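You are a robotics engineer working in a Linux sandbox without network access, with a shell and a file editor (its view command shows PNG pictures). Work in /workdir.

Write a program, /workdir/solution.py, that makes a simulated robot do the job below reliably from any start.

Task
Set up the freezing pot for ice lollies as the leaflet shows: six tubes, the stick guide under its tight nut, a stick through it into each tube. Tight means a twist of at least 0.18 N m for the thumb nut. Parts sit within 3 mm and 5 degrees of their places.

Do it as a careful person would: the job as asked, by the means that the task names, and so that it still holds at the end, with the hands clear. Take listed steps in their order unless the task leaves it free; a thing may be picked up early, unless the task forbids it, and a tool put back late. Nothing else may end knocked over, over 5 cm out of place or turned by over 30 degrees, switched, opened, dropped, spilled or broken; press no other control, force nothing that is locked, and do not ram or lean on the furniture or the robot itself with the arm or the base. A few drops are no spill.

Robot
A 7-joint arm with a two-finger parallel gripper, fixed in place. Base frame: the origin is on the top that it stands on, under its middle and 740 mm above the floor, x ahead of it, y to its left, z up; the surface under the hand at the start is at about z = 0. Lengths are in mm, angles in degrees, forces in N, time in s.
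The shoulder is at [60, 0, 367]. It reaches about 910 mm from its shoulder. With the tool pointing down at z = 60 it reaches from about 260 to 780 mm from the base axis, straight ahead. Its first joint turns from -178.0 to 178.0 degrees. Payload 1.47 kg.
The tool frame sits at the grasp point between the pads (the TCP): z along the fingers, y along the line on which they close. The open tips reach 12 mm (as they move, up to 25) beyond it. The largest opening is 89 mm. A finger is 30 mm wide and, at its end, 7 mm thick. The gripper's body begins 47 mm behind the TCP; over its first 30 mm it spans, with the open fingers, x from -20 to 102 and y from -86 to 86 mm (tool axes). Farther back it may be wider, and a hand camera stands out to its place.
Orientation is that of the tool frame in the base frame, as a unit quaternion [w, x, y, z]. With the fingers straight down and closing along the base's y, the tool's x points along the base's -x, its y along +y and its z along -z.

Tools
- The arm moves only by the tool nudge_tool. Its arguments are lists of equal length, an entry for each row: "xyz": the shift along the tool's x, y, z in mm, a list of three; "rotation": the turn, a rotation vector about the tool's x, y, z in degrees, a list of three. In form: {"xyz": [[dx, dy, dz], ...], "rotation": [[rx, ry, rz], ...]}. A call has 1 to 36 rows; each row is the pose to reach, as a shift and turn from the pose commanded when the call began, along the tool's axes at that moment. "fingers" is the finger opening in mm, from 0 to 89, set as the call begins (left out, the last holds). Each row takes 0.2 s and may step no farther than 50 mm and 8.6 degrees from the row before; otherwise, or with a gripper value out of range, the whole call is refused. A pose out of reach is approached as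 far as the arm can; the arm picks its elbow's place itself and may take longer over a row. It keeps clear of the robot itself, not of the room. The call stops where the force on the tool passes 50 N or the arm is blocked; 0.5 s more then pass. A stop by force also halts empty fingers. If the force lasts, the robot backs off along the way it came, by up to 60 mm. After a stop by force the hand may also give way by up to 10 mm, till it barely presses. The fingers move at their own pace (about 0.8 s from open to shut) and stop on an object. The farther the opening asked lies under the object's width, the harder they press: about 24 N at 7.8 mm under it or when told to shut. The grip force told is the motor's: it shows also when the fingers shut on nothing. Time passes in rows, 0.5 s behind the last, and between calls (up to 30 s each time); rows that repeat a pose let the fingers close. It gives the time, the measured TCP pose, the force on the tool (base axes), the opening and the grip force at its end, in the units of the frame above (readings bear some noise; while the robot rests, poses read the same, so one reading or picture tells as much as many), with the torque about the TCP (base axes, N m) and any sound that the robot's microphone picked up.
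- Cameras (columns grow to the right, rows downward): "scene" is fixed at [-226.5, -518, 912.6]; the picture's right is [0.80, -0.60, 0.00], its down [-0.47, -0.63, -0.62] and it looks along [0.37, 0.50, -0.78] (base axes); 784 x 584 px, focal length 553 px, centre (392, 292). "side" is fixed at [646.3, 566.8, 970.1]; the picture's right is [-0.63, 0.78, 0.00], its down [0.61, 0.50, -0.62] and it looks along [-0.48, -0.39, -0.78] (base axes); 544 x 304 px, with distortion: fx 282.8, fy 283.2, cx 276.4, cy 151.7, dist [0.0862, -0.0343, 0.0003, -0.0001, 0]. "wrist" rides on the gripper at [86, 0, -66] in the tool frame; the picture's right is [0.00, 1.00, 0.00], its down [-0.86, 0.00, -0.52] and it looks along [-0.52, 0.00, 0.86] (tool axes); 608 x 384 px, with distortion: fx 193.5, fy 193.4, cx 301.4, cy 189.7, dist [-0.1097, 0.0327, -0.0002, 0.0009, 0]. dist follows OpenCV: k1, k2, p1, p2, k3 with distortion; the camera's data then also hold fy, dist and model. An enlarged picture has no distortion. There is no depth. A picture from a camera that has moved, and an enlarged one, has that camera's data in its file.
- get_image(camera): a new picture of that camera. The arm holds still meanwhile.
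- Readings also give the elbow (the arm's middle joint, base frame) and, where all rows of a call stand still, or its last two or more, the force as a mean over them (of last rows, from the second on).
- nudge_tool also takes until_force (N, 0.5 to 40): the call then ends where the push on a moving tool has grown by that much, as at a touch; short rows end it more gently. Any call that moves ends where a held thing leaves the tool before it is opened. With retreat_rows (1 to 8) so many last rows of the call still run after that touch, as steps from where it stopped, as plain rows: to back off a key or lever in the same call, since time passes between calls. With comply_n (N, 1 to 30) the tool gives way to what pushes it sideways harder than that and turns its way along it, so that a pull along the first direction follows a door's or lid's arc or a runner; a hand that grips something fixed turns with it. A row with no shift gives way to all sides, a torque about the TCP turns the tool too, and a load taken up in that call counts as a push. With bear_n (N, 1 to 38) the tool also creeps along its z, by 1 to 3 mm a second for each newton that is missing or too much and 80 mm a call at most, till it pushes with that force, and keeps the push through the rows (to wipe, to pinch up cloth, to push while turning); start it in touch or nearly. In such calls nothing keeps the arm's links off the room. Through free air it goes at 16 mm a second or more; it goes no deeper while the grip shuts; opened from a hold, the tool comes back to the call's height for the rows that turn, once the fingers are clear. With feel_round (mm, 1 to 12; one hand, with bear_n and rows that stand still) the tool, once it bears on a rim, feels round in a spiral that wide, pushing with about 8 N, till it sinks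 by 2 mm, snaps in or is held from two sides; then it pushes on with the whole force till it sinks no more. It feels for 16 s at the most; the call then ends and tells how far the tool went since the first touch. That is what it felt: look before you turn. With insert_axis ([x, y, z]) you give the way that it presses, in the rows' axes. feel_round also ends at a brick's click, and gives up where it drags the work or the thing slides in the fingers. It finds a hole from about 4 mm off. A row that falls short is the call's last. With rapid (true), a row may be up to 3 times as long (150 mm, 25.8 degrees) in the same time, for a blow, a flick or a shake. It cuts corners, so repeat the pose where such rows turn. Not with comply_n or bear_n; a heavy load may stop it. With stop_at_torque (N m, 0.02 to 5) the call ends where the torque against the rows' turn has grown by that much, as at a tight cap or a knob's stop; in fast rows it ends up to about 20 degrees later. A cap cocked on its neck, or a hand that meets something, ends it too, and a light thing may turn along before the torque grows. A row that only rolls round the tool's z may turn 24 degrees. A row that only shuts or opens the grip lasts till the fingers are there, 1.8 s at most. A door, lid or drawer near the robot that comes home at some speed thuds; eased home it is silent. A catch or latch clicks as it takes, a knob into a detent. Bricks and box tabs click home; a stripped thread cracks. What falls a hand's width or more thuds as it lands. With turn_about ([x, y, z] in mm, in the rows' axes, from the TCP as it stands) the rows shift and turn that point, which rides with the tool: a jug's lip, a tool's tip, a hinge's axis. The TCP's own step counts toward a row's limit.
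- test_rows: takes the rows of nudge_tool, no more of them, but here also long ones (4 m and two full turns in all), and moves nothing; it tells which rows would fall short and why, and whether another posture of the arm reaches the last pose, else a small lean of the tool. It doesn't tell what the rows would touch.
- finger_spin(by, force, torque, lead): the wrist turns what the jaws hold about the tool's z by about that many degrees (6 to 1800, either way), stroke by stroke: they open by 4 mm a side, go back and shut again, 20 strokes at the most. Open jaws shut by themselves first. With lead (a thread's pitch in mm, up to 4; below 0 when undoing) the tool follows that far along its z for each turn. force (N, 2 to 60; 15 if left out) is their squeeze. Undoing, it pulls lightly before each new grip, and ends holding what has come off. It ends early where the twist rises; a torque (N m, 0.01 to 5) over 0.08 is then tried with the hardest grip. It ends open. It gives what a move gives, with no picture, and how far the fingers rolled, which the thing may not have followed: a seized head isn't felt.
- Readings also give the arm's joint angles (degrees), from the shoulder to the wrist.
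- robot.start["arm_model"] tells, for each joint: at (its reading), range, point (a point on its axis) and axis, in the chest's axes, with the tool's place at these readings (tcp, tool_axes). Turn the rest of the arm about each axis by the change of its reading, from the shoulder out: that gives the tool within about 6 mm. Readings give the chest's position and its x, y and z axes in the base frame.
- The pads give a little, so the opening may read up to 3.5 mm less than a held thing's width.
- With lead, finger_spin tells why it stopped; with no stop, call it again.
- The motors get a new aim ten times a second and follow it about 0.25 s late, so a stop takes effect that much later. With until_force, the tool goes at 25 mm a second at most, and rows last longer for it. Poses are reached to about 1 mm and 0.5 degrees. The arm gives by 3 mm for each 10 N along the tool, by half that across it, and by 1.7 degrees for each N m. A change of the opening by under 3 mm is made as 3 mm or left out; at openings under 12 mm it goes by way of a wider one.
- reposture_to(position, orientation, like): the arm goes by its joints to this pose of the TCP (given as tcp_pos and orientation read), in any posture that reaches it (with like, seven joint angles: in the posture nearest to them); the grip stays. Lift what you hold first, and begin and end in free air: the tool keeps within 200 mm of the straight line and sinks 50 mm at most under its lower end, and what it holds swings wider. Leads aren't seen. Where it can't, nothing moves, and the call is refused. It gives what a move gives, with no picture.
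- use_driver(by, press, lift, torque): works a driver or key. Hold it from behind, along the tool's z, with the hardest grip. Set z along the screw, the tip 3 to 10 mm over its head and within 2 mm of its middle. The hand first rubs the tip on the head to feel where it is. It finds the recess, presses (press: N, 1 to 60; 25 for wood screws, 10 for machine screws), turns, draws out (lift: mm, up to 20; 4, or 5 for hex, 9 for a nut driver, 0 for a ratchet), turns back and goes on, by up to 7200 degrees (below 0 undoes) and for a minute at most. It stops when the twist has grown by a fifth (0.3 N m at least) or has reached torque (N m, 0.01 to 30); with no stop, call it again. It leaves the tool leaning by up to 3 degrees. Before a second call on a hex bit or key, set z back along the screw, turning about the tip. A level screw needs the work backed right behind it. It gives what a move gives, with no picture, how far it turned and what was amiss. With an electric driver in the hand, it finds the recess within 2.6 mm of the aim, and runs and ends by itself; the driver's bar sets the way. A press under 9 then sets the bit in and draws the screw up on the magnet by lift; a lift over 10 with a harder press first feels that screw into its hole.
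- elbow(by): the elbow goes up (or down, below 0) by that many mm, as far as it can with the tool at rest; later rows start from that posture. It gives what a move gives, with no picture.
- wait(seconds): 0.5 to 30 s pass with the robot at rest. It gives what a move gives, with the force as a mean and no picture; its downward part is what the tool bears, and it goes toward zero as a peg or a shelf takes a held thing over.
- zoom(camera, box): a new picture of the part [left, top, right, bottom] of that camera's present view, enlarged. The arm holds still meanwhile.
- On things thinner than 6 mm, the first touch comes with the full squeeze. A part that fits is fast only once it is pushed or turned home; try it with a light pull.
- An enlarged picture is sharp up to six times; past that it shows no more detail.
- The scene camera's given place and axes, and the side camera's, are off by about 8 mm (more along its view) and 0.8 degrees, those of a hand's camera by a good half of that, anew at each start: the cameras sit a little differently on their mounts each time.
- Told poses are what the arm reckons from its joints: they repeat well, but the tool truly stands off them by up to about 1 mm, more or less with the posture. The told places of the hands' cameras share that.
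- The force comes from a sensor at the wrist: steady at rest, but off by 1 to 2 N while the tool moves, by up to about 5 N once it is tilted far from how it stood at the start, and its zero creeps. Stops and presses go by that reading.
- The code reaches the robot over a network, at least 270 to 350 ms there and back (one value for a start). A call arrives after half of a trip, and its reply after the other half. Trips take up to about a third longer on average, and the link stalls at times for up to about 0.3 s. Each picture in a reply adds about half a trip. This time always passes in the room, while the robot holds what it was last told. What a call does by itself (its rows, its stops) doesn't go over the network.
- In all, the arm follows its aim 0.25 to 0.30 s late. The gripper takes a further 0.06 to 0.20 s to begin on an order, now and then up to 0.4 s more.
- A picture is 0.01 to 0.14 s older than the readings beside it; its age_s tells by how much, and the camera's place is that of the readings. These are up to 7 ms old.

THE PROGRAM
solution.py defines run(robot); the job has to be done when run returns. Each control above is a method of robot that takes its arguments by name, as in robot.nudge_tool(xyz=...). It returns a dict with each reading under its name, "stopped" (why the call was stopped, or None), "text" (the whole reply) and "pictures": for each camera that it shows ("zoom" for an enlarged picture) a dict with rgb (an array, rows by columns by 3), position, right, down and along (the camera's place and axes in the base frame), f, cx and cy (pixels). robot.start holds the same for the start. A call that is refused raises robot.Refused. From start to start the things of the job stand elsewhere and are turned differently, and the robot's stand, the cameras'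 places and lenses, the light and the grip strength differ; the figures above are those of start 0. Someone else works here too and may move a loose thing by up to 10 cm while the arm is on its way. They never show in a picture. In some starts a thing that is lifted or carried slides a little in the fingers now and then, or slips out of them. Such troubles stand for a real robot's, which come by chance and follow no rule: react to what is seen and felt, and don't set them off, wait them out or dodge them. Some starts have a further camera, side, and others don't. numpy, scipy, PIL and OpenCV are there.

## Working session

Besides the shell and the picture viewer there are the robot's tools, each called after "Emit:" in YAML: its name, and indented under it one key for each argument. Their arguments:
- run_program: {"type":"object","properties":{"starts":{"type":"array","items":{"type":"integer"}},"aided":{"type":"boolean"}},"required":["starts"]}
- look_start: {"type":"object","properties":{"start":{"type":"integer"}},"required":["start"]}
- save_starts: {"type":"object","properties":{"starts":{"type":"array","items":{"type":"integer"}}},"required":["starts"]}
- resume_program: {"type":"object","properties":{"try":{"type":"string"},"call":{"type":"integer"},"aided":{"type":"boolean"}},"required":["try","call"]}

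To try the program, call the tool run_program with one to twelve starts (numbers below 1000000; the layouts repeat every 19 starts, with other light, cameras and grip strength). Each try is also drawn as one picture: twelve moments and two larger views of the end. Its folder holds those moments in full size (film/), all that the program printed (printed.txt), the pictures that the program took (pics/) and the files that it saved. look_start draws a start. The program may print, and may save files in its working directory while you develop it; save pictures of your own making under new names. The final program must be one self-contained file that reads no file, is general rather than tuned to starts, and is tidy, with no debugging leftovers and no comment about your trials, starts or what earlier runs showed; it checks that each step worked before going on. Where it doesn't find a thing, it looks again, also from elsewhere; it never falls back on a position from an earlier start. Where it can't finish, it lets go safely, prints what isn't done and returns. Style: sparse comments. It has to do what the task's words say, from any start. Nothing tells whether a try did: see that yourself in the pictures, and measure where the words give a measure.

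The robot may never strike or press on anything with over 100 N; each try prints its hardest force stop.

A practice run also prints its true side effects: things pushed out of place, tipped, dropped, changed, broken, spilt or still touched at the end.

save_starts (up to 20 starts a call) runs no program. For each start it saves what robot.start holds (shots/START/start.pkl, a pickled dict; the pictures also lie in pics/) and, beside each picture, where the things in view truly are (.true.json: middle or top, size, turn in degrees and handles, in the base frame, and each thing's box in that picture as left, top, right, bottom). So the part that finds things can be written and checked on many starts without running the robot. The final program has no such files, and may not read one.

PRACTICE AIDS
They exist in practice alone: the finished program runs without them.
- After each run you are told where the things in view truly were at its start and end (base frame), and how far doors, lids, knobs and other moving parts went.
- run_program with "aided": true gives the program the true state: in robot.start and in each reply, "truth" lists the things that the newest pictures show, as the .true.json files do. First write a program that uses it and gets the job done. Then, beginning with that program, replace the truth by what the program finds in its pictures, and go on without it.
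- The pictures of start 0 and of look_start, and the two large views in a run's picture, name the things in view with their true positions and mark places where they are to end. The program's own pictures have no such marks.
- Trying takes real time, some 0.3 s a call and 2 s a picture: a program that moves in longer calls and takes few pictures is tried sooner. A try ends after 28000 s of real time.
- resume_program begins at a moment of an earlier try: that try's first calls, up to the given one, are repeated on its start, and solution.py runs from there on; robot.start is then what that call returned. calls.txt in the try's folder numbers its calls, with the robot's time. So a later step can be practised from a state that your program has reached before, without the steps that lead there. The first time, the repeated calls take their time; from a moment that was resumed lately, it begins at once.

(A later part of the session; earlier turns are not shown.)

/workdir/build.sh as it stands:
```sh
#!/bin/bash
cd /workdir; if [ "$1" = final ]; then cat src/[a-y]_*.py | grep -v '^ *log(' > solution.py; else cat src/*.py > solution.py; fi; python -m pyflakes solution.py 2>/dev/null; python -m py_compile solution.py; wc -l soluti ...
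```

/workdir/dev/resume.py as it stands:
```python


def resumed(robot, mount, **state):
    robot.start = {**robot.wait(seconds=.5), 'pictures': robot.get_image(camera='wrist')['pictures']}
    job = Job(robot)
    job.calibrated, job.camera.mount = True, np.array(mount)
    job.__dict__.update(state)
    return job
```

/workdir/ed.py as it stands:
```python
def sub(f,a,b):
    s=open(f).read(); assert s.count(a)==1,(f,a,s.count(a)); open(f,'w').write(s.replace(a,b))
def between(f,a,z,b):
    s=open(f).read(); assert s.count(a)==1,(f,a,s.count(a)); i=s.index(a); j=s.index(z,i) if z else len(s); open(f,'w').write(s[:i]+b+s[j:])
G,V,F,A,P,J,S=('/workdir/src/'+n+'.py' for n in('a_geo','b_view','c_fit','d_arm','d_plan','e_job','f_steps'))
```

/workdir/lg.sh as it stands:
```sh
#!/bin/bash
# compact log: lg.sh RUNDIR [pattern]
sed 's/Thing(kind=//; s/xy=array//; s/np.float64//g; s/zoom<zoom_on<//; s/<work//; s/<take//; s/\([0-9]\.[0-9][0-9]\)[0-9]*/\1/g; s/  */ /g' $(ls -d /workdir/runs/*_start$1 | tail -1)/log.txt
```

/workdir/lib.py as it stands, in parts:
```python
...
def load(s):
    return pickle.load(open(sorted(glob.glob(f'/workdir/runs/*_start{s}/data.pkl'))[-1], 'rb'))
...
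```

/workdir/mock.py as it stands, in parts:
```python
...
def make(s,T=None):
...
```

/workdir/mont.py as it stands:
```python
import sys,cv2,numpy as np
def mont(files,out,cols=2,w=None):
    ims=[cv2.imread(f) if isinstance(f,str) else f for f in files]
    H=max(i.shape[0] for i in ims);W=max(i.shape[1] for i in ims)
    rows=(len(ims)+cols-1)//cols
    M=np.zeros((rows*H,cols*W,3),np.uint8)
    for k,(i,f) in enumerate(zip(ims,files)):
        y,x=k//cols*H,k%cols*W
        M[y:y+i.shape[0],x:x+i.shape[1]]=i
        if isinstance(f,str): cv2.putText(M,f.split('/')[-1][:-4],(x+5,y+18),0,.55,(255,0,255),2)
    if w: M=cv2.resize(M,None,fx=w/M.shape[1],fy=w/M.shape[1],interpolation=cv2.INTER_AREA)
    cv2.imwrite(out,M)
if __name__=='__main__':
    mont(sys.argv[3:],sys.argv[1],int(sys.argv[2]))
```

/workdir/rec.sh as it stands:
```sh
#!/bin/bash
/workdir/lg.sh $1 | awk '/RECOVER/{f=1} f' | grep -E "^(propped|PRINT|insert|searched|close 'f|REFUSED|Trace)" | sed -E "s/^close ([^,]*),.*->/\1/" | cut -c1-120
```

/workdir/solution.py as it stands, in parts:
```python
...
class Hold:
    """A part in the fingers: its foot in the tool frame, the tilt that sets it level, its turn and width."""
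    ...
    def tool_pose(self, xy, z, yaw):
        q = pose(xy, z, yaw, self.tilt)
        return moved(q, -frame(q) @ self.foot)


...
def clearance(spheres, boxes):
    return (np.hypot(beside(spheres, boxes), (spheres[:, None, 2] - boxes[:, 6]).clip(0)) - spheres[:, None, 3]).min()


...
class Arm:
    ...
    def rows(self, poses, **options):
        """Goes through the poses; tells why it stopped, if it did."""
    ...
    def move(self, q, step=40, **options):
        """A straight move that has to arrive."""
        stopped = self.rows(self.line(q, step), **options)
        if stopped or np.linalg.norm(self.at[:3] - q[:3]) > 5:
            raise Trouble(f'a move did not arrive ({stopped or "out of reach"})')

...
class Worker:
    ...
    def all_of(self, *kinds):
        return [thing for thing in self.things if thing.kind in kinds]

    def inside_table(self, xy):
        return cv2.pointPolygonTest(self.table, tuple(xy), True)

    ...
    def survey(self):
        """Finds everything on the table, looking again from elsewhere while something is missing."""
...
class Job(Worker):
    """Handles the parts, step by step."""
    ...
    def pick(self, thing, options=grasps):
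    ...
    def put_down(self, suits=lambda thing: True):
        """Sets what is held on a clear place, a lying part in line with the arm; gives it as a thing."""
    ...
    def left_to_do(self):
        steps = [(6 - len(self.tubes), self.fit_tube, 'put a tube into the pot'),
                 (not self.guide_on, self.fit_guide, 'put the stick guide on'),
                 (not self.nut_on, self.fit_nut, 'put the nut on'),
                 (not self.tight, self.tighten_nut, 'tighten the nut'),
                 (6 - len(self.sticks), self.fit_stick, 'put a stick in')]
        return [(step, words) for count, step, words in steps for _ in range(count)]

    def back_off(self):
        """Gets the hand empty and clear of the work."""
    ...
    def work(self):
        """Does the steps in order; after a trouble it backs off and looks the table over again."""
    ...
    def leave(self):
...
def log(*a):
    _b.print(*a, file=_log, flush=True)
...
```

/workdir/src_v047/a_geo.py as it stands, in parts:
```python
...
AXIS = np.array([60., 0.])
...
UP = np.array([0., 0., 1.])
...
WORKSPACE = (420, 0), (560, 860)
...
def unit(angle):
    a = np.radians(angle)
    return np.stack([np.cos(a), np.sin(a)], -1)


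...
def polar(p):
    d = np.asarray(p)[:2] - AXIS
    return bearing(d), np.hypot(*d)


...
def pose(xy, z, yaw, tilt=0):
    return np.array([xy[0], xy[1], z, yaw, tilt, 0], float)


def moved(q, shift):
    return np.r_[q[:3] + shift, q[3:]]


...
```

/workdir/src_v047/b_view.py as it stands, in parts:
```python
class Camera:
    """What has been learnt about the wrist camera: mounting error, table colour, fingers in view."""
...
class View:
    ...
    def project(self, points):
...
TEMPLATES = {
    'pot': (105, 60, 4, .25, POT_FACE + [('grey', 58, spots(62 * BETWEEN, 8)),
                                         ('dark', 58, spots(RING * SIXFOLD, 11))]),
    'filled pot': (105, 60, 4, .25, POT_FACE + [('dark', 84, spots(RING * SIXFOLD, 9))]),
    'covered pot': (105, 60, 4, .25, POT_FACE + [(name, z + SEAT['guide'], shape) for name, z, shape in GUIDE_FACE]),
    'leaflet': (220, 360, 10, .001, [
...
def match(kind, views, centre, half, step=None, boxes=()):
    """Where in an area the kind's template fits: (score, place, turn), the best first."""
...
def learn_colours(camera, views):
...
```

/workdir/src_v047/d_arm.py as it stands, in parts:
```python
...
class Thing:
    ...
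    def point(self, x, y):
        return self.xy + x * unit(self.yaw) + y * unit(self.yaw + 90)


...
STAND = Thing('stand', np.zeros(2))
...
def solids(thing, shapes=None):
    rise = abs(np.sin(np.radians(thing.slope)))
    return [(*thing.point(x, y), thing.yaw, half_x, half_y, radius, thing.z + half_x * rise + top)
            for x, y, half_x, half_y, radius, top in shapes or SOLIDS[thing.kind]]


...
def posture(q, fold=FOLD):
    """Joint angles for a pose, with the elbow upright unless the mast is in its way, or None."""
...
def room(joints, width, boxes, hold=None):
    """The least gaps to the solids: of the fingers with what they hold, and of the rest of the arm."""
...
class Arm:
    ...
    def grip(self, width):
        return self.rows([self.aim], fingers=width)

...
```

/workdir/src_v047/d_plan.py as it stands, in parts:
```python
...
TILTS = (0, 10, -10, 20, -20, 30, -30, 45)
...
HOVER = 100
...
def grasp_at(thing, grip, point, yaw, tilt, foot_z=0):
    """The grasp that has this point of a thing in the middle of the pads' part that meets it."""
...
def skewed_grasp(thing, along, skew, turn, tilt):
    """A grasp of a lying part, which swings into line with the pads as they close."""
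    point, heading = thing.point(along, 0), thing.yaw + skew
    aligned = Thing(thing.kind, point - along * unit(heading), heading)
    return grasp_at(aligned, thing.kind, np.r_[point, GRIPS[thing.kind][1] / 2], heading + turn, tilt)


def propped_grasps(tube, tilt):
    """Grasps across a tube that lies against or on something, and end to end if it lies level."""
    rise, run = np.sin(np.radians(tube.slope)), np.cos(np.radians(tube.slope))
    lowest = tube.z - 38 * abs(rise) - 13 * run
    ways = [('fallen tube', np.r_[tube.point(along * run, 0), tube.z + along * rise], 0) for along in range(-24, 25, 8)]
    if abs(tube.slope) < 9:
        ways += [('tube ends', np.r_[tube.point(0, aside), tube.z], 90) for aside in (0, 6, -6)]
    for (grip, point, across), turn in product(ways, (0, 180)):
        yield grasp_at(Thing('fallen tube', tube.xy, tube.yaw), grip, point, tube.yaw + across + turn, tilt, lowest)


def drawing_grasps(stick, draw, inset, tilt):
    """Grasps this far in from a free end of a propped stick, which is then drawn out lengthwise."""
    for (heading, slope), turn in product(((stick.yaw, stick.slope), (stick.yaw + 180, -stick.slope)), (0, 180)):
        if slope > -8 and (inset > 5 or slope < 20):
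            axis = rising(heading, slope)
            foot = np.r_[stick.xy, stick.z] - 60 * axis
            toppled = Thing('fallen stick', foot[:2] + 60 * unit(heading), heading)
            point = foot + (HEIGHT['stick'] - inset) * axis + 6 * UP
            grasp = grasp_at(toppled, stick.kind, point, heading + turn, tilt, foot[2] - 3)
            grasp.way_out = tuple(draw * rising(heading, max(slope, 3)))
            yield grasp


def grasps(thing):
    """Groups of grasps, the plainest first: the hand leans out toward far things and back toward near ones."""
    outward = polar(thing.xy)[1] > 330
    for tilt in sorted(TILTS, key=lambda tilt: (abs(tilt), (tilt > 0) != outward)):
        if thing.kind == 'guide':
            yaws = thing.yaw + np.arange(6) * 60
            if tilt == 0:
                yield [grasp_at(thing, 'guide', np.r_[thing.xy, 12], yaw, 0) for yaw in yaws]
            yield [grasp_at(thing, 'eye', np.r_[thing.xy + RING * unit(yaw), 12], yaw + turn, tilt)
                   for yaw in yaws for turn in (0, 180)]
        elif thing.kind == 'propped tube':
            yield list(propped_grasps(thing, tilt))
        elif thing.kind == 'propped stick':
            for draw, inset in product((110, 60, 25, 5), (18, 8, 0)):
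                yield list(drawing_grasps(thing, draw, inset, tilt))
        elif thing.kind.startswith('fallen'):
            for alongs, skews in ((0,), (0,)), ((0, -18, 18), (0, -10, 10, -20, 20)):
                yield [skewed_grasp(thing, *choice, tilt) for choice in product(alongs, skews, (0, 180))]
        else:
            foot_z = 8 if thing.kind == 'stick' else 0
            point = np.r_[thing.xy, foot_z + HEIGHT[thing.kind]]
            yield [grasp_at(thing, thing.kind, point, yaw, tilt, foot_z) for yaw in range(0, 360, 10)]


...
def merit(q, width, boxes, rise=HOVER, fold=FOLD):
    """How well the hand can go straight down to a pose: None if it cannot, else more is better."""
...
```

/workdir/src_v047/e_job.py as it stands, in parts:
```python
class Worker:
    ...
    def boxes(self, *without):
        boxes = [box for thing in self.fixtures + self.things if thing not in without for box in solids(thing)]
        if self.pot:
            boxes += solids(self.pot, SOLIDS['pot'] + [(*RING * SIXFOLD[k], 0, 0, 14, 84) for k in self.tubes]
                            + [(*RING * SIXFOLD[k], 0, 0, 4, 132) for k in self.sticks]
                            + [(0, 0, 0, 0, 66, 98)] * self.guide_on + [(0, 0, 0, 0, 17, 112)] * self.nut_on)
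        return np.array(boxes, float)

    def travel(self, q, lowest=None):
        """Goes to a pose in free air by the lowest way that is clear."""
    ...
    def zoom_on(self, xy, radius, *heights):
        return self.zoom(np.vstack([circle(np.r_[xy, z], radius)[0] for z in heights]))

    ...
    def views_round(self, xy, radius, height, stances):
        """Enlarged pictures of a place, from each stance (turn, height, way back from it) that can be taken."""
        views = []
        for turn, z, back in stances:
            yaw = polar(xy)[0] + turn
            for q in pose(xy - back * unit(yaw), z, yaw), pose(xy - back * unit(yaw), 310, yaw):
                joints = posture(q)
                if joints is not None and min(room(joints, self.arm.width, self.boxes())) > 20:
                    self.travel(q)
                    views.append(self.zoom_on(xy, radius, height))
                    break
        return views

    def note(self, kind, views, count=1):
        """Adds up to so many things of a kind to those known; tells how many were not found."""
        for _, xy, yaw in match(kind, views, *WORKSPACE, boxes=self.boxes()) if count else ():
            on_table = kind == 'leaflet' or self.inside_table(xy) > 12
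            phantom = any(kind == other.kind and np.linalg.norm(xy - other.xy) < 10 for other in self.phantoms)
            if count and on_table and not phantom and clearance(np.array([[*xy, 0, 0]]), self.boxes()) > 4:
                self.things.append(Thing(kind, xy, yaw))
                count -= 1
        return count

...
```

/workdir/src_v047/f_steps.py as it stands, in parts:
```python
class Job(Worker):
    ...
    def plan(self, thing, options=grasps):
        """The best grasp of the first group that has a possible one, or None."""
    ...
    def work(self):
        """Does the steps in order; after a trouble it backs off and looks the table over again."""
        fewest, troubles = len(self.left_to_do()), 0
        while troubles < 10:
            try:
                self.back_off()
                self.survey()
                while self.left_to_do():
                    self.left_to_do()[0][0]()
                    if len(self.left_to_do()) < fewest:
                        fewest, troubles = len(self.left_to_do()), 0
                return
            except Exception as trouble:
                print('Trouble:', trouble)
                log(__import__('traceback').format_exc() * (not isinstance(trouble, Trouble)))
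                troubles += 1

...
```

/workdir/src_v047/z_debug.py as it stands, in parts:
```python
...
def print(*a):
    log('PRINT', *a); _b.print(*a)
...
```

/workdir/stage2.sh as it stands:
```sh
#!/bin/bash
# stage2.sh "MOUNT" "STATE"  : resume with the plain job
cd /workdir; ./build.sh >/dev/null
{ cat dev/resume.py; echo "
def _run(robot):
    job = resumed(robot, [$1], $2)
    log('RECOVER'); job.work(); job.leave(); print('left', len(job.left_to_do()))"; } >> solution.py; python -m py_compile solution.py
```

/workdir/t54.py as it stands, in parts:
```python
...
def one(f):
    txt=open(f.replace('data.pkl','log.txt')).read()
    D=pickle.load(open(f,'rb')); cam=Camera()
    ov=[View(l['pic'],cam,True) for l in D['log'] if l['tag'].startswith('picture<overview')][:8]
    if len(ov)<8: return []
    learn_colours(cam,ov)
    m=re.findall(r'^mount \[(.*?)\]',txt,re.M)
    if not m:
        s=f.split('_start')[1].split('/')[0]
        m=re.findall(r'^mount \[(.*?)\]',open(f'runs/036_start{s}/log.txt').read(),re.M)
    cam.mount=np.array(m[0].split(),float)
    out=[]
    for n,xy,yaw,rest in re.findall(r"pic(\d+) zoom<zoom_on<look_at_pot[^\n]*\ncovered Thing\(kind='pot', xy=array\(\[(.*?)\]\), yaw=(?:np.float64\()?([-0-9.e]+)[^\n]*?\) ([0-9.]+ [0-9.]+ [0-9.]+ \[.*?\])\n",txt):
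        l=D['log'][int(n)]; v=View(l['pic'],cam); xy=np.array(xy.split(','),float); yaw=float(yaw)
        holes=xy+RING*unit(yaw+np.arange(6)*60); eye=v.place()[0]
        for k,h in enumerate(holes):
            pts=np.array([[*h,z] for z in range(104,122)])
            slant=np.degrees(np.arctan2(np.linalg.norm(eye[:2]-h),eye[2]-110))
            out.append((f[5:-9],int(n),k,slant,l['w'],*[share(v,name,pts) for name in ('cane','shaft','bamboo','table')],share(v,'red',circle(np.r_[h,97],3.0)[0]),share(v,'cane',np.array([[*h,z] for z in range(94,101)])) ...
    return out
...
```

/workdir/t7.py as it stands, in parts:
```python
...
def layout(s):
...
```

```bash
cd /workdir && cat mock.py | head -70; cat > t56.py <<'E'
from mock import *
j=make(4)
j.things=[t for t in j.things if t.kind!='tube']; j.tubes={0,2,3,4,5}
th=Thing('fallen tube',np.array([312.,695]),72.); j.things.append(th)
print([(t.kind,t.xy.round(),round(t.yaw)) for t in j.fixtures+j.things if t.kind!='stick'])
B=j.boxes(th)
for grp in grasps(th):
    g=grp[0]; J=posture(g.pose); J2=posture(moved(g.pose,HOVER*UP))
    print(len(grp),g.pose.round(),J is not None,J2 is not None,J is not None and np.round(room(J,48,B)), sum(merit(x.pose,48,B) is not None for x in grp))
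print(j.plan(th))
E
python t56.py
```

```text
# kinematic dry run of the whole job on true layouts (no pictures)
import lib
from lib import *
lib.log=lambda *a: None
class Fake:
    class Refused(Exception): pass
    def __init__(s,st): s.start=st
from t7 import layout
class MArm(Arm):
    def rows(s,poses,**o):
        for q in poses:
            j=posture(q,TIGHT_FOLD)
            if j is not None: s.joints=j
        s.at=s.aim=np.array(poses[-1]); s.reply=dict(stopped=None,wrist_torque=[0,0,0])
        if 'fingers' in o: s.width=o['fingers']
    def swing(s,j): s.joints=j; s.at=s.aim=s.pose_of(*chain(j)[:2])
    def feel(s,q,force=4,step=4): s.rows([moved(q,UP*{3.5:5,2.5:4}.get(force,0))]); return force==3.5
class MJob(Job):
    def look_at(s,t): pass
    def zoom_on(s,*a): return type('V',(),dict(wide=0))
    def open_end(s,t): return t.yaw
    def look_at_pot(s,yaw=None):
        yaws=[yaw]*(yaw is not None)+[polar(s.pot.xy)[0]+t for t in (0,60,-60,120,-120)]
        q=next(s.pot_views(yaws),None)
        if q is None: raise Trouble('no pot view')
        s.travel(q)
    def hover(s,thing,options):
        g=super().hover(thing,options); s.g=g; return g
    def pick(s,thing,options=grasps):
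        grip=s.arm.grip; s.arm.grip=lambda w: grip(w or GRIPS[s.g.grip][1])
        super().pick(thing,options); g=s.g; del s.arm.grip
        s.out.append(f"{g.grip[0] if g.grip[0]!='f' else 'F'}{g.pose[4]:.0f}".replace('0','',int(g.pose[4]==0))); return g
    def fit_tube(s): s.tubes.add(s.insert('tube',84))
    def fit_guide(s): s.insert('guide',112); s.guide_on=True
    def fit_nut(s): s.insert('nut',112); s.nut_on=True
    def tighten_nut(s): s.out.append(f'T{s.turning_range()[1]}'); s.tight=True
    def fit_stick(s): s.sticks.add(s.insert('stick',112))
def make(s,T=None):
    j=MJob(Fake(pickle.load(open(f'shots/{s}/start.pkl','rb')))); j.arm=MArm(j.robot); j.out=[]
    j.arm.swing(posture(pose((410,0),350,0)))
    j.table=np.array([[-100,-800],[850,-800],[850,800],[-100,800]],np.float32)[:,None]
    for th in T or layout(s):
        if th.kind=='pot': j.pot=th
        else: j.things.append(th)
    n={1:-135,6:180,2:45,3:-45,5:-45,9:-45,14:-45,16:-45,18:-45,10:-45,11:-45}.get(s,0); d={1:235,6:225}.get(s,700)
    j.fixtures=[STAND,Thing('wall',AXIS+d*unit(n),n-90)]
    return j
def dry(j):
    try:
        while j.left_to_do(): j.left_to_do()[0][0]()
    except Trouble as e: j.out.append('!! '+str(e))
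    return ' '.join(j.out)
[('stand', array([0., 0.]), 0), ('wall', array([760.,   0.]), -90), ('guide', array([241., -53.]), -92), ('nut', array([383., 542.]), 167), ('tube block', array([280., 560.]), -90), ('leaflet', array([616., 217.]), -79), ('fallen tube', array([312., 695.]), 72)]
2 [312. 695.  28.  72.   0.   0.] False False False 0
30 [312. 695.  28.  72.   0.   0.] False False False 0
2 [311. 692.  31.  72.  10.   0.] True True [22. 47.] 1
30 [311. 692.  31.  72.  10.   0.] True True [22. 47.] 9
2 [313. 698.  31.  72. -10.   0.] False False False 0
30 [313. 698.  31.  72. -10.   0.] False False False 3
2 [310. 689.  32.  72.  20.   0.] True True [18. 42.] 1
30 [310. 689.  32.  72.  20.   0.] True True [18. 42.] 13
2 [314. 701.  32.  72. -20.   0.] False False False 0
30 [314. 701.  32.  72. -20.   0.] False False False 6
2 [310. 690.  33.  72.  30.   0.] False True False 0
30 [310. 690.  33.  72.  30.   0.] False True False 7
2 [314. 700.  33.  72. -30.   0.] False False False 0
30 [314. 700.  33.  72. -30.   0.] False False False 0
2 [310. 688.  32.  72.  45.   0.] True True [11. 16.] 1
30 [310. 688.  32.  72.  45.   0.] True True [11. 16.] 6
Grasp(pose=array([311.04, 692.04,  30.5 ,  72.  ,  10.  ,   0.  ]), hold=Hold(kind='fallen tube', foot=array([-2.23,  0.  , 30.58]), tilt=10, turn=0.0, width=25.7), grip='fallen tube', way_out=(0, 0, 0))
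```

```bash
cd /workdir && cat > t57.py <<'E'
from lib import *
D=load(194); L=D['log']; cam=Camera()
ov=[i for i,l in enumerate(L) if l['tag'].startswith('picture<overview')]
learn_colours(cam,[View(L[i]['pic'],cam,True) for i in ov[:8]]); cam.mount=np.array([-2.4, -0.29, 1.21, -0.1, 0.46, -0.16])
T=[STAND,Thing('pot',np.array([307.,196])),Thing('tube block',np.array([280,560.]),-90),Thing('leaflet',np.array([616,217.]),-79),Thing('nut',np.array([383.,542])),Thing('guide',np.array([241.,-53])),Thing('stick block',np.array([268.,-215]),-127)]
boxes=np.array(sum((solids(t) for t in T),[]),float)
for k in 'tube','fallen tube': TEMPLATES[k]=(*TEMPLATES[k][:3],.15,TEMPLATES[k][4])
for name,idx in [('1',ov[:8]),('2',ov[8:16]),('23',ov[8:24]),('4',ov[24:32]),('45',ov[24:40])]:
    vs=[View(L[i]['pic'],cam,True) for i in idx]
    for k in 'tube','fallen tube':
        print(name,k,[(round(s,2),xy,round(y)) for s,xy,y in match(k,vs,*WORKSPACE,boxes=boxes)[:4]])
ims=[]
for i in ov[:16]:
    v=View(L[i]['pic'],cam,True); u=v.project(np.array([[312,695,13.]]))[0]
    if 20<u[0]<588 and 20<u[1]<364:
        x,y=u.astype(int); im=np.pad(L[i]['pic']['rgb'],((50,50),(50,50),(0,0)))[y:y+100,x:x+100]; ims.append(cv2.resize(im,(300,300),interpolation=cv2.INTER_CUBIC))
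ims+=[ims[0]*0]*(-len(ims)%5)
cv2.imwrite('pics/a.png',np.vstack([np.hstack(ims[i:i+5]) for i in range(0,len(ims),5)])[...,::-1])
E
python t57.py | sed 's/np.float64//g; s/array//g'
```

```text
1 tube [((0.74), ([250., 205.]), 0), ((0.73), ([268., 151.]), 0), ((0.61), ([361., 187.]), 0), ((0.57), ([286., 250.]), 0)]
1 fallen tube [((0.44), ([312., 700.]), 160), ((0.2), ([708., 852.]), 90), ((0.19), ([332., 840.]), 130), ((0.19), ([264., 836.]), 140)]
2 tube [((0.74), ([265., 154.]), 0), ((0.69), ([322., 145.]), 0), ((0.62), ([286., 250.]), 0), ((0.6), ([250., 205.]), 0)]
2 fallen tube [((0.62), ([308., 700.]), 160), ((0.28), ([724., 860.]), 30), ((0.16), ([792., 668.]), 70), ((0.16), ([ 52., 840.]), 90)]
23 tube [((0.81), ([250., 205.]), 0), ((0.66), ([322., 145.]), 0), ((0.66), ([268., 154.]), 0), ((0.64), ([286., 250.]), 0)]
23 fallen tube [((0.5), ([312., 700.]), 160), ((0.2), ([724., 860.]), 30), ((0.18), ([ -92., -164.]), 150), ((0.17), ([480., 852.]), 100)]
4 tube [((0.69), ([250., 205.]), 0), ((0.67), ([322., 145.]), 0), ((0.64), ([364., 184.]), 0), ((0.62), ([283., 250.]), 0)]
4 fallen tube [((0.47), ([308., 700.]), 160), ((0.17), ([520., 848.]), 90), ((0.17), ([232., 840.]), 90), ((0.17), ([ 64., 840.]), 90)]
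45 tube [((0.77), ([268., 151.]), 0), ((0.72), ([250., 205.]), 0), ((0.61), ([712., 469.]), 0), ((0.61), ([361., 187.]), 0)]
45 fallen tube [((0.47), ([308., 700.]), 150), ((0.22), ([784., 512.]), 130), ((0.2), ([ -88., -164.]), 160), ((0.18), ([232., 840.]), 90)]
```

View /workdir/pics/a.png

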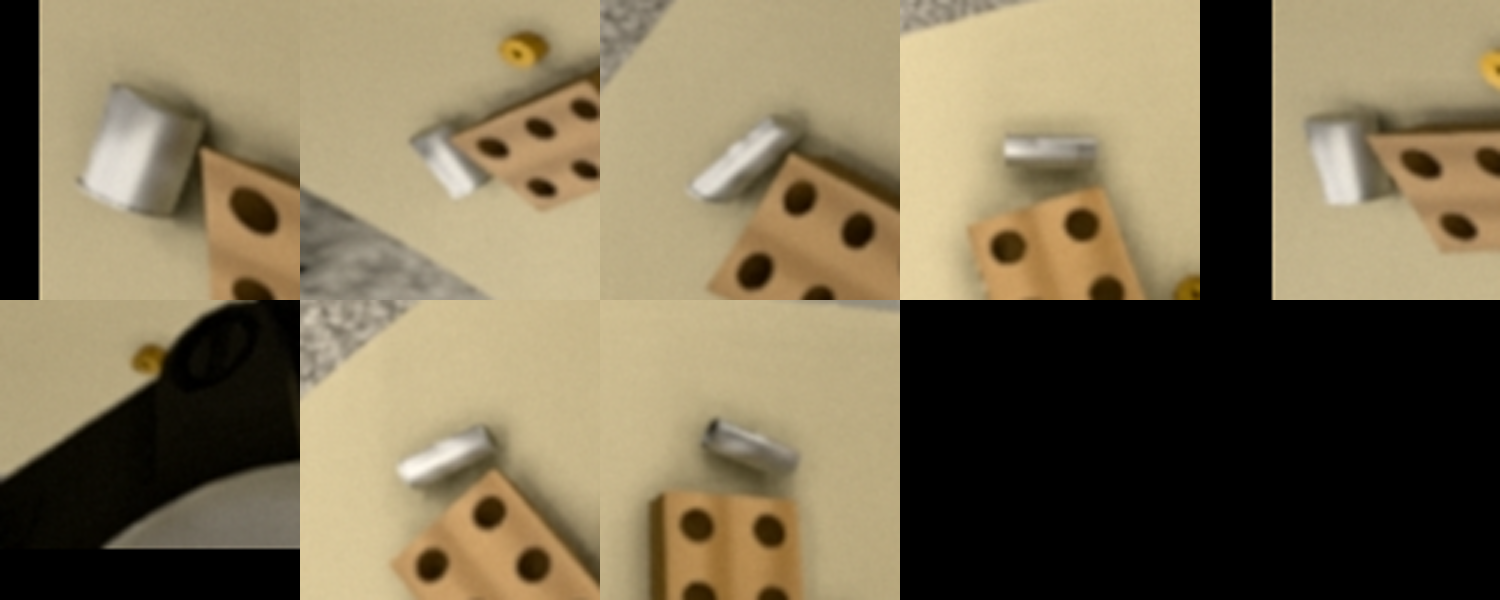

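```bash
cd /workdir && cat > t58.py <<'E'
from mock import *
j=make(0); j.things=[]; j.fixtures=[STAND]
for kind in sys.argv[1:]:
    print(kind)
    for r in list(range(120,260,30))+list(range(700,960,25)):
        row=[]
        for rel in (0,15,30,45,60,75,90) if kind.startswith('fallen') else (0,30):
            th=Thing(kind,AXIS+r*unit(-20),rel-20.); j.things=[th]; g=j.plan(th)
            row.append('  -  ' if not g else f'{g.grip[0]}{g.pose[4]:3.0f} ')
        print(r,''.join(row))
E
python t58.py 'fallen tube' 'fallen stick' > /tmp/a.txt & python t58.py tube nut guide > /tmp/b.txt; wait; paste <(head -17 /tmp/a.txt | awk '{printf "%-42s\n",$0}') <(tail -17 /tmp/a.txt| awk '{printf "%-42s\n",$0}') <(head -17 /tmp/b.txt) <(sed -n 18,34p /tmp/b.txt) <(tail -17 /tmp/b.txt); python - <<'E'
from mock import *
for s in range(19):
    T=layout(s); print(s,{k:round(max(polar(t.xy)[1] for t in T if t.kind==k)) for k in('tube','stick','nut','guide')},end='; ')
E
```

```text
fallen tube                               	fallen stick                              	tube	nut	guide
120 f-20 f-20 f-20   -    -  f-30   -     	120 f-20 f-20 f-20   -  f-30 f-30   -     	120 t-20 t-20 	120 n-20 n-20 	120 e-10 e-20 
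150 f-10 f-10 f-20 f-20 f-30 f-30 f-30    	150 f-20 f-20 f-20 f-20 f-30 f-30 f-30    	150 t-20 t-20 	150 n-20 n-20 	150 e-10 e-10 
180 f-10 f-10 f-10 f-10   -  f-30 f-20    	180 f-10 f-10 f-10   -    -  f-30 f-20    	180 t-10 t-10 	180 n-10 n-10 	180 e  0 e  0 
210 f  0 f  0 f  0 f  0 f  0 f  0 f-10    	210 f  0 f  0 f  0 f  0 f  0 f  0 f-10    	210 t  0 t  0 	210 n-10 n-10 	210 e  0 e  0 
240 f  0 f  0 f  0 f  0 f  0 f  0 f  0    	240 f  0 f  0 f  0 f  0 f  0 f  0 f  0    	240 t  0 t  0 	240 n  0 n  0 	240 g  0 g  0 
700 f  0 f  0 f  0 f  0 f  0 f  0 f  0    	700 f  0 f  0 f  0 f  0 f  0 f  0 f  0    	700 t  0 t  0 	700 n  0 n  0 	700 g  0 g  0 
725 f  0 f  0 f  0 f  0 f 10 f 10 f 10    	725 f  0 f  0 f  0 f  0 f 10 f 10 f 20    	725 t 10 t 10 	725 n 10 n 10 	725 e  0 e  0 
750 f 10 f 10 f 10 f 10 f 10 f 20   -     	750 f 10 f 10 f 10 f 10 f 20 f 20   -     	750 t 10 t 10 	750 n 10 n 10 	750 e  0 e  0 
775 f 20 f 20 f 20 f 20 f 20 f 45   -     	775 f 20 f 20 f 20 f 20 f 30 f 45   -     	775 t 20 t 20 	775 n 20 n 20 	775 e 10 e 10 
800 f 20 f 20 f 20 f 30 f 45   -    -     	800 f 20 f 30 f 30 f 30 f 45   -    -     	800 t 30 t 30 	800 n 30 n 30 	800 e 10 e 20 
825 f 30 f 30 f 30 f 45   -    -    -     	825 f 30 f 30 f 30 f 45   -    -    -     	825 t 30 t 30 	825 n 45 n 45 	825 e 20 e 20 
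850 f 45   -    -    -    -    -    -     	850 f 45   -    -    -    -    -    -     	850 t 45 t 45 	850   -    -  	850 e 30 e 45 
875   -    -    -    -    -    -    -     	875   -    -    -    -    -    -    -     	875   -    -  	875   -    -  	875 e 45   -  
900   -    -    -    -    -    -    -     	900   -    -    -    -    -    -    -     	900   -    -  	900   -    -  	900   -    -  
925   -    -    -    -    -    -    -     	925   -    -    -    -    -    -    -     	925   -    -  	925   -    -  	925   -    -  
950   -    -    -    -    -    -    -     	950   -    -    -    -    -    -    -     	950   -    -  	950   -    -  	950   -    -  
0 {'tube': 547, 'stick': 513, 'nut': 123, 'guide': 428}; 1 {'tube': 718, 'stick': 429, 'nut': 421, 'guide': 329}; 2 {'tube': 504, 'stick': 761, 'nut': 131, 'guide': 693}; 3 {'tube': 763, 'stick': 424, 'nut': 537, 'guide': 175}; 4 {'tube': 743, 'stick': 348, 'nut': 631, 'guide': 189}; 5 {'tube': 694, 'stick': 374, 'nut': 470, 'guide': 186}; 6 {'tube': 786, 'stick': 330, 'nut': 238, 'guide': 170}; 7 {'tube': 813, 'stick': 361, 'nut': 394, 'guide': 236}; 8 {'tube': 593, 'stick': 383, 'nut': 234, 'guide': 223}; 9 {'tube': 510, 'stick': 367, 'nut': 715, 'guide': 271}; 10 {'tube': 742, 'stick': 390, 'nut': 368, 'guide': 205}; 11 {'tube': 622, 'stick': 356, 'nut': 369, 'guide': 314}; 12 {'tube': 524, 'stick': 448, 'nut': 294, 'guide': 336}; 13 {'tube': 647, 'stick': 279, 'nut': 706, 'guide': 407}; 14 {'tube': 729, 'stick': 415, 'nut': 345, 'guide': 256}; 15 {'tube': 638, 'stick': 314, 'nut': 367, 'guide': 133}; 16 {'tube': 727, 'stick': 271, 'nut': 293, 'guide': 332}; 17 {'tube': 513, 'stick': 433, 'nut': 119, 'guide': 305}; 18 {'tube': 561, 'stick': 388, 'nut': 445, 'guide': 382}; 
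```

```bash
cd /workdir && python - <<'E'
from ed import *
between(P,"def propped_grasps(tube, tilt):","def drawing_grasps",'''def end_grasps(tube, z, skews, tilt):
    """Grasps from end to end of a tube that lies level at this height."""
    return [grasp_at(Thing('fallen tube', tube.xy, tube.yaw + skew), 'tube ends', np.r_[tube.point(0, aside), z],
                     tube.yaw + skew + turn, tilt, z - 13)
            for aside, skew, turn in product((0, 6, -6), skews, (90, -90))]


def propped_grasps(tube, tilt):
    """Grasps across a tube that lies against or on something."""
    rise, run = np.sin(np.radians(tube.slope)), np.cos(np.radians(tube.slope))
    lowest = tube.z - 38 * abs(rise) - 13 * run
    return [grasp_at(Thing('fallen tube', tube.xy, tube.yaw), 'fallen tube',
                     np.r_[tube.point(along * run, 0), tube.z + along * rise], tube.yaw + turn, tilt, lowest)
            for along, turn in product(range(-24, 25, 8), (0, 180))]


''')
sub(P,"def end_grasps(tube, z, skews, tilt):","def end_grasps(tube, z, tilt):")
sub(P,"""    return [grasp_at(Thing('fallen tube', tube.xy, tube.yaw + skew), 'tube ends', np.r_[tube.point(0, aside), z],
                     tube.yaw + skew + turn, tilt, z - 13)
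            for aside, skew, turn in product((0, 6, -6), skews, (90, -90))]
""","""    return [grasp_at(Thing('fallen tube', tube.xy, tube.yaw), 'tube ends',
                     np.r_[tube.point(0, aside), z], tube.yaw + turn, tilt, z - 13)
            for aside, turn in product((0, 6, -6), (90, -90))]
""")
sub(P,"            yield list(propped_grasps(thing, tilt))\n","            yield propped_grasps(thing, tilt) + (end_grasps(thing, thing.z, tilt) if abs(thing.slope) < 9 else [])\n")
sub(P,"""            for alongs, skews in ((0,), (0,)), ((0, -18, 18), (0, -10, 10, -20, 20)):
                yield [skewed_grasp(thing, *choice, tilt) for choice in product(alongs, skews, (0, 180))]
""","""            for alongs, skews in ((0,), (0,)), ((0, -18, 18), (0, -10, 10, -20, 20) + (-35, 35) * (tilt > 40)):
                yield [skewed_grasp(thing, *choice, tilt) for choice in product(alongs, skews, (0, 180))]
            if thing.kind == 'fallen tube':
                yield end_grasps(thing, 13, tilt)
""")
sub(P,"""    outward = polar(thing.xy)[1] > 330
    for tilt in sorted(TILTS, key=lambda tilt: (abs(tilt), (tilt > 0) != outward)):
""","""    outward, lying = polar(thing.xy)[1] > 330, thing.kind.startswith('fallen')
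    for tilt in sorted(TILTS + (60,) * lying, key=lambda tilt: (abs(tilt), (tilt > 0) != outward)):
""")
sub(P,"        elif thing.kind.startswith('fallen'):\n","        elif lying:\n")
between(J,"        views = []\n        for turn, z, back in stances:","    def note(self, kind",'''        views, azimuth = [], polar(xy)[0]
        for turn, z, back in stances:
            yaw = azimuth + turn
            over, short_of = xy - back * unit(yaw), xy - 110 * unit(azimuth + turn / 2)
            for q in pose(over, z, yaw), pose(over, 310, yaw), pose(short_of, z, azimuth, 20):
                joints = posture(q) if polar(q)[1] > (450 if q[4] else 165) else None
                if joints is not None and min(room(joints, self.arm.width, self.boxes())) > 20:
                    self.travel(q)
                    views.append(self.zoom_on(xy, radius, height))
                    break
        return views

''')
E
./build.sh; python t58.py 'fallen tube' > /tmp/a.txt & python t58.py 'fallen stick' > /tmp/b.txt; wait; paste <(awk '{printf "%-42s\n",$0}' /tmp/a.txt) /tmp/b.txt
```

```text
1731 solution.py
fallen tube                               	fallen stick
120 f-20 f-20 f-20   -    -  f-30 t-20    	120 f-20 f-20 f-20   -  f-30 f-30   -  
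150 f-10 f-10 f-20 f-20 t-20 t-20 t-20    	150 f-20 f-20 f-20 f-20 f-30 f-30 f-30 
180 f-10 f-10 f-10 f-10 t-20 t-10 t-10    	180 f-10 f-10 f-10   -    -  f-30 f-20 
210 f  0 f  0 f  0 f  0 f  0 f  0 t  0    	210 f  0 f  0 f  0 f  0 f  0 f  0 f-10 
240 f  0 f  0 f  0 f  0 f  0 f  0 f  0    	240 f  0 f  0 f  0 f  0 f  0 f  0 f  0 
700 f  0 f  0 f  0 f  0 f  0 f  0 f  0    	700 f  0 f  0 f  0 f  0 f  0 f  0 f  0 
725 f  0 f  0 f  0 f  0 f 10 f 10 f 10    	725 f  0 f  0 f  0 f  0 f 10 f 10 f 20 
750 f 10 f 10 f 10 f 10 f 10 t 10 t 10    	750 f 10 f 10 f 10 f 10 f 20 f 20 f 45 
775 f 20 f 20 f 20 f 20 f 20 t 20 t 20    	775 f 20 f 20 f 20 f 20 f 30 f 45 f 45 
800 f 20 f 20 f 20 f 30 t 30 t 30 t 30    	800 f 20 f 30 f 30 f 30 f 45 f 45   -  
825 f 30 f 30 f 30 f 45   -    -  t 45    	825 f 30 f 30 f 30 f 45   -    -    -  
850 f 45 f 60   -    -    -    -    -     	850 f 45 f 60 f 60   -    -    -    -  
875   -    -    -    -    -    -    -     	875   -    -    -    -    -    -    -  
900   -    -    -    -    -    -    -     	900   -    -    -    -    -    -    -  
925   -    -    -    -    -    -    -     	925   -    -    -    -    -    -    -  
950   -    -    -    -    -    -    -     	950   -    -    -    -    -    -    -  
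```

```bash
cd /workdir && python - <<'E'
from ed import *
between(P,"        elif lying:\n","        else:\n            foot_z","")
sub(P,"""    outward, lying = polar(thing.xy)[1] > 330, thing.kind.startswith('fallen')
    for tilt in sorted(TILTS + (60,) * lying, key=lambda tilt: (abs(tilt), (tilt > 0) != outward)):
        if thing.kind == 'guide':
""","""    outward = polar(thing.xy)[1] > 330
    tilts = sorted(TILTS, key=lambda tilt: (abs(tilt), (tilt > 0) != outward))
    if thing.kind.startswith('fallen'):
        yield from lying_grasps(thing, tilts + [60])
        return
    for tilt in tilts:
        if thing.kind == 'guide':
""")
sub(P,"def propped_grasps(tube, tilt):",'''def lying_grasps(thing, tilts):
    """Groups of grasps of a lying part, those that are far out of line with it last."""
    def across(alongs, skews, tilt):
        return [skewed_grasp(thing, *choice, tilt) for choice in product(alongs, skews, (0, 180))]

    for tilt in tilts:
        yield across([0], [0], tilt)
        yield across((0, -18, 18), (0, -10, 10, -20, 20), tilt)
        if thing.kind == 'fallen tube':
            yield end_grasps(thing, 13, tilt)
    for tilt in tilts[1:]:
        yield across((0, -18, 18), (-35, 35), tilt)


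def propped_grasps(tube, tilt):''')
E
./build.sh; python t58.py 'fallen tube' > /tmp/a.txt & python t58.py 'fallen stick' > /tmp/b.txt; wait; paste <(awk '{printf "%-42s\n",$0}' /tmp/a.txt) /tmp/b.txt | head -14
cat > dev/fardrop.py <<'E'


def _run(robot):
    job = Job(robot); arm, rng = job.arm, np.random.default_rng(int(robot.start['tcp_pos'][0] * 10))
    job.back_off(); job.survey()
    placed = []
    for n, (r, turn) in enumerate([(760, 55), (790, -45), (775, 0), (820, 25)]):
        try:
            thing = min((t for t in job.all_of('tube') if job.plan(t)), key=lambda t: abs(polar(t.xy)[1] - 450))
            job.pick(thing)
            lean = Hold('tube', job.hold.foot, 45)
            for _ in range(300):
                az = rng.uniform(-90, 90); xy = AXIS + r * unit(az)
                q = lean.tool_pose(xy, 30, az + turn * rng.uniform(.5, 1))
                if job.inside_table(xy) > 110 and clearance(np.array([[*xy, 0, 0]]), job.boxes()) > 70 and all(np.linalg.norm(xy - p) > 150 for p in placed) and merit(q, 40, job.boxes()) is not None: break
            else:
                job.put_down(); continue
            placed.append(xy)
            job.travel(moved(q, 100 * UP)); arm.move(q, 10); arm.grip(45); job.hold = None
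            arm.rows([arm.aim] * 6); arm.move(moved(arm.aim, 100 * UP)); log('STAGED', xy)
        except Trouble as e:
            print(e); job.back_off()
    log('RECOVER')
    job.left_to_do = lambda: [(job.fit_tube, 'tube')] * (6 - len(job.tubes))
    job.work(); job.leave(); print('left', len(job.left_to_do()))
E
./stage2.sh "-2.4, -0.29, 1.21, -0.1, 0.46, -0.16" "" && sed -i 's/while troubles < 10:/while troubles < 3:/; s/    log(.RECOVER.); job.work()/    job.left_to_do = lambda: [(job.fit_tube, "tube")] * (6 - len(job.tubes)); log("RECOVER"); job.work()/' solution.py; tail -3 solution.py
```

```text
1744 solution.py
fallen tube                               	fallen stick
120 f-20 f-20 f-20 f-20   -  f-30 t-20    	120 f-20 f-20 f-20 f-20 f-30 f-30   -  
150 f-10 f-10 f-20 f-20 t-20 t-20 t-20    	150 f-20 f-20 f-20 f-20 f-30 f-30 f-30 
180 f-10 f-10 f-10 f-10 t-20 t-10 t-10    	180 f-10 f-10 f-10 f-10 f-30 f-30 f-20 
210 f  0 f  0 f  0 f  0 f  0 f  0 t  0    	210 f  0 f  0 f  0 f  0 f  0 f  0 f-10 
240 f  0 f  0 f  0 f  0 f  0 f  0 f  0    	240 f  0 f  0 f  0 f  0 f  0 f  0 f  0 
700 f  0 f  0 f  0 f  0 f  0 f  0 f  0    	700 f  0 f  0 f  0 f  0 f  0 f  0 f  0 
725 f  0 f  0 f  0 f  0 f 10 f 10 f 10    	725 f  0 f  0 f  0 f  0 f 10 f 10 f 20 
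750 f 10 f 10 f 10 f 10 f 10 t 10 t 10    	750 f 10 f 10 f 10 f 10 f 20 f 20 f 20 
775 f 20 f 20 f 20 f 20 f 20 t 20 t 20    	775 f 20 f 20 f 20 f 20 f 30 f 45 f 45 
800 f 20 f 20 f 20 f 30 t 30 t 30 t 30    	800 f 20 f 30 f 30 f 30 f 45 f 45   -  
825 f 30 f 30 f 30 f 45   -    -  t 45    	825 f 30 f 30 f 30 f 45   -    -    -  
850 f 45 f 60   -    -    -    -    -     	850 f 45 f 60 f 60   -    -    -    -  
875   -    -    -    -    -    -    -     	875   -    -    -    -    -    -    -  
def _run(robot):
    job = resumed(robot, [-2.4, -0.29, 1.21, -0.1, 0.46, -0.16], )
    job.left_to_do = lambda: [(job.fit_tube, "tube")] * (6 - len(job.tubes)); log("RECOVER"); job.work(); job.leave(); print('left', len(job.left_to_do()))
```

Emit:
resume_program:
  try: "047_start194"
  call: 366

```text
start 194: the program ran to its end; ended at 885 s after 94 calls; force stops 0; side effects: none; picture: runs/049_start194/film.png
truly, at the start (base frame, mm): freezing pot middle [308.0, 196.0, 56.0], turned -11.0 degrees; lolly tube middle [251.0, 355.0, 38.0], turned 45.0 degrees; lolly tube middle [58.0, 582.0, 38.0], turned 179.0 degrees; lolly tube middle [360.0, 680.0, 38.0], turned -118.0 degrees; lolly tube middle [278.0, 432.0, 38.0], turned -176.0 degrees; lolly tube middle [359.0, 415.0, 38.0], turned 149.0 degrees; lolly tube middle [118.0, 518.0, 38.0], turned -137.0 degrees; stick guide middle [241.0, -53.0, 6.0], turned -92.0 degrees; bamboo stick middle [245.0, -171.0, 68.0], turned -127.0 degrees; bamboo stick middle [219.0, -206.0, 68.0], turned -127.0 degrees; bamboo stick middle [281.0, -198.0, 68.0], turned -127.0 degrees; bamboo stick middle [255.0, -233.0, 68.0], turned -127.0 degrees; bamboo stick middle [317.0, -224.0, 68.0], turned -127.0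 degrees; bamboo stick middle [291.0, -260.0, 68.0], turned -127.0 degrees; thumb nut middle [383.0, 542.0, 7.0], turned 167.0 degrees; tube block middle [280.0, 560.0, 16.0], turned -90.0 degrees
truly, at the end (base frame, mm): freezing pot middle [308.0, 196.0, 56.0], turned -11.0 degrees; lolly tube middle [271.0, 153.0, 46.0], turned 17.0 degrees; lolly tube middle [288.0, 249.0, 46.0], turned 163.0 degrees; lolly tube middle [344.0, 239.0, 46.0], turned -61.0 degrees; lolly tube middle [326.0, 144.0, 46.0], turned -158.0 degrees; lolly tube middle [253.0, 206.0, 46.0], turned 123.0 degrees; lolly tube middle [363.0, 186.0, 46.0], turned -178.0 degrees; stick guide middle [241.0, -53.0, 6.0], turned -92.0 degrees; bamboo stick middle [245.0, -171.0, 68.0], turned -127.0 degrees; bamboo stick middle [219.0, -206.0, 68.0], turned -127.0 degrees; bamboo stick middle [281.0, -198.0, 68.0], turned -127.0 degrees; bamboo stick middle [255.0, -233.0, 68.0], turned -127.0 degrees; bamboo stick middle [317.0, -224.0, 68.0], turned -127.0 degrees; bamboo stick middle [291.0, -260.0, 68.0], turned -127.0 degrees; thumb nut middle [383.0, 542.0, 7.0], turned 167.0 degrees; leaflet middle [616.0, 217.0, 133.0], turned -79.0 degrees
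left 0
```

```bash
cd /workdir && ./rec.sh 194; ./build.sh && cat dev/fardrop.py >> solution.py && sed -i 's/while troubles < 10:/while troubles < 4:/' solution.py
```

```text
'fallen tube' [310.44 697.92] 162.2 1.0 0.97
'fallen tube' [ 483.2 -152.9] 158.4 1.0 0.97
'fallen tube' [ 480.98 -153.84] 160.3 1.0 0.99
insert tube 1 [343.4 238.98] -0.3 True
PRINT left 0
1744 solution.py
```

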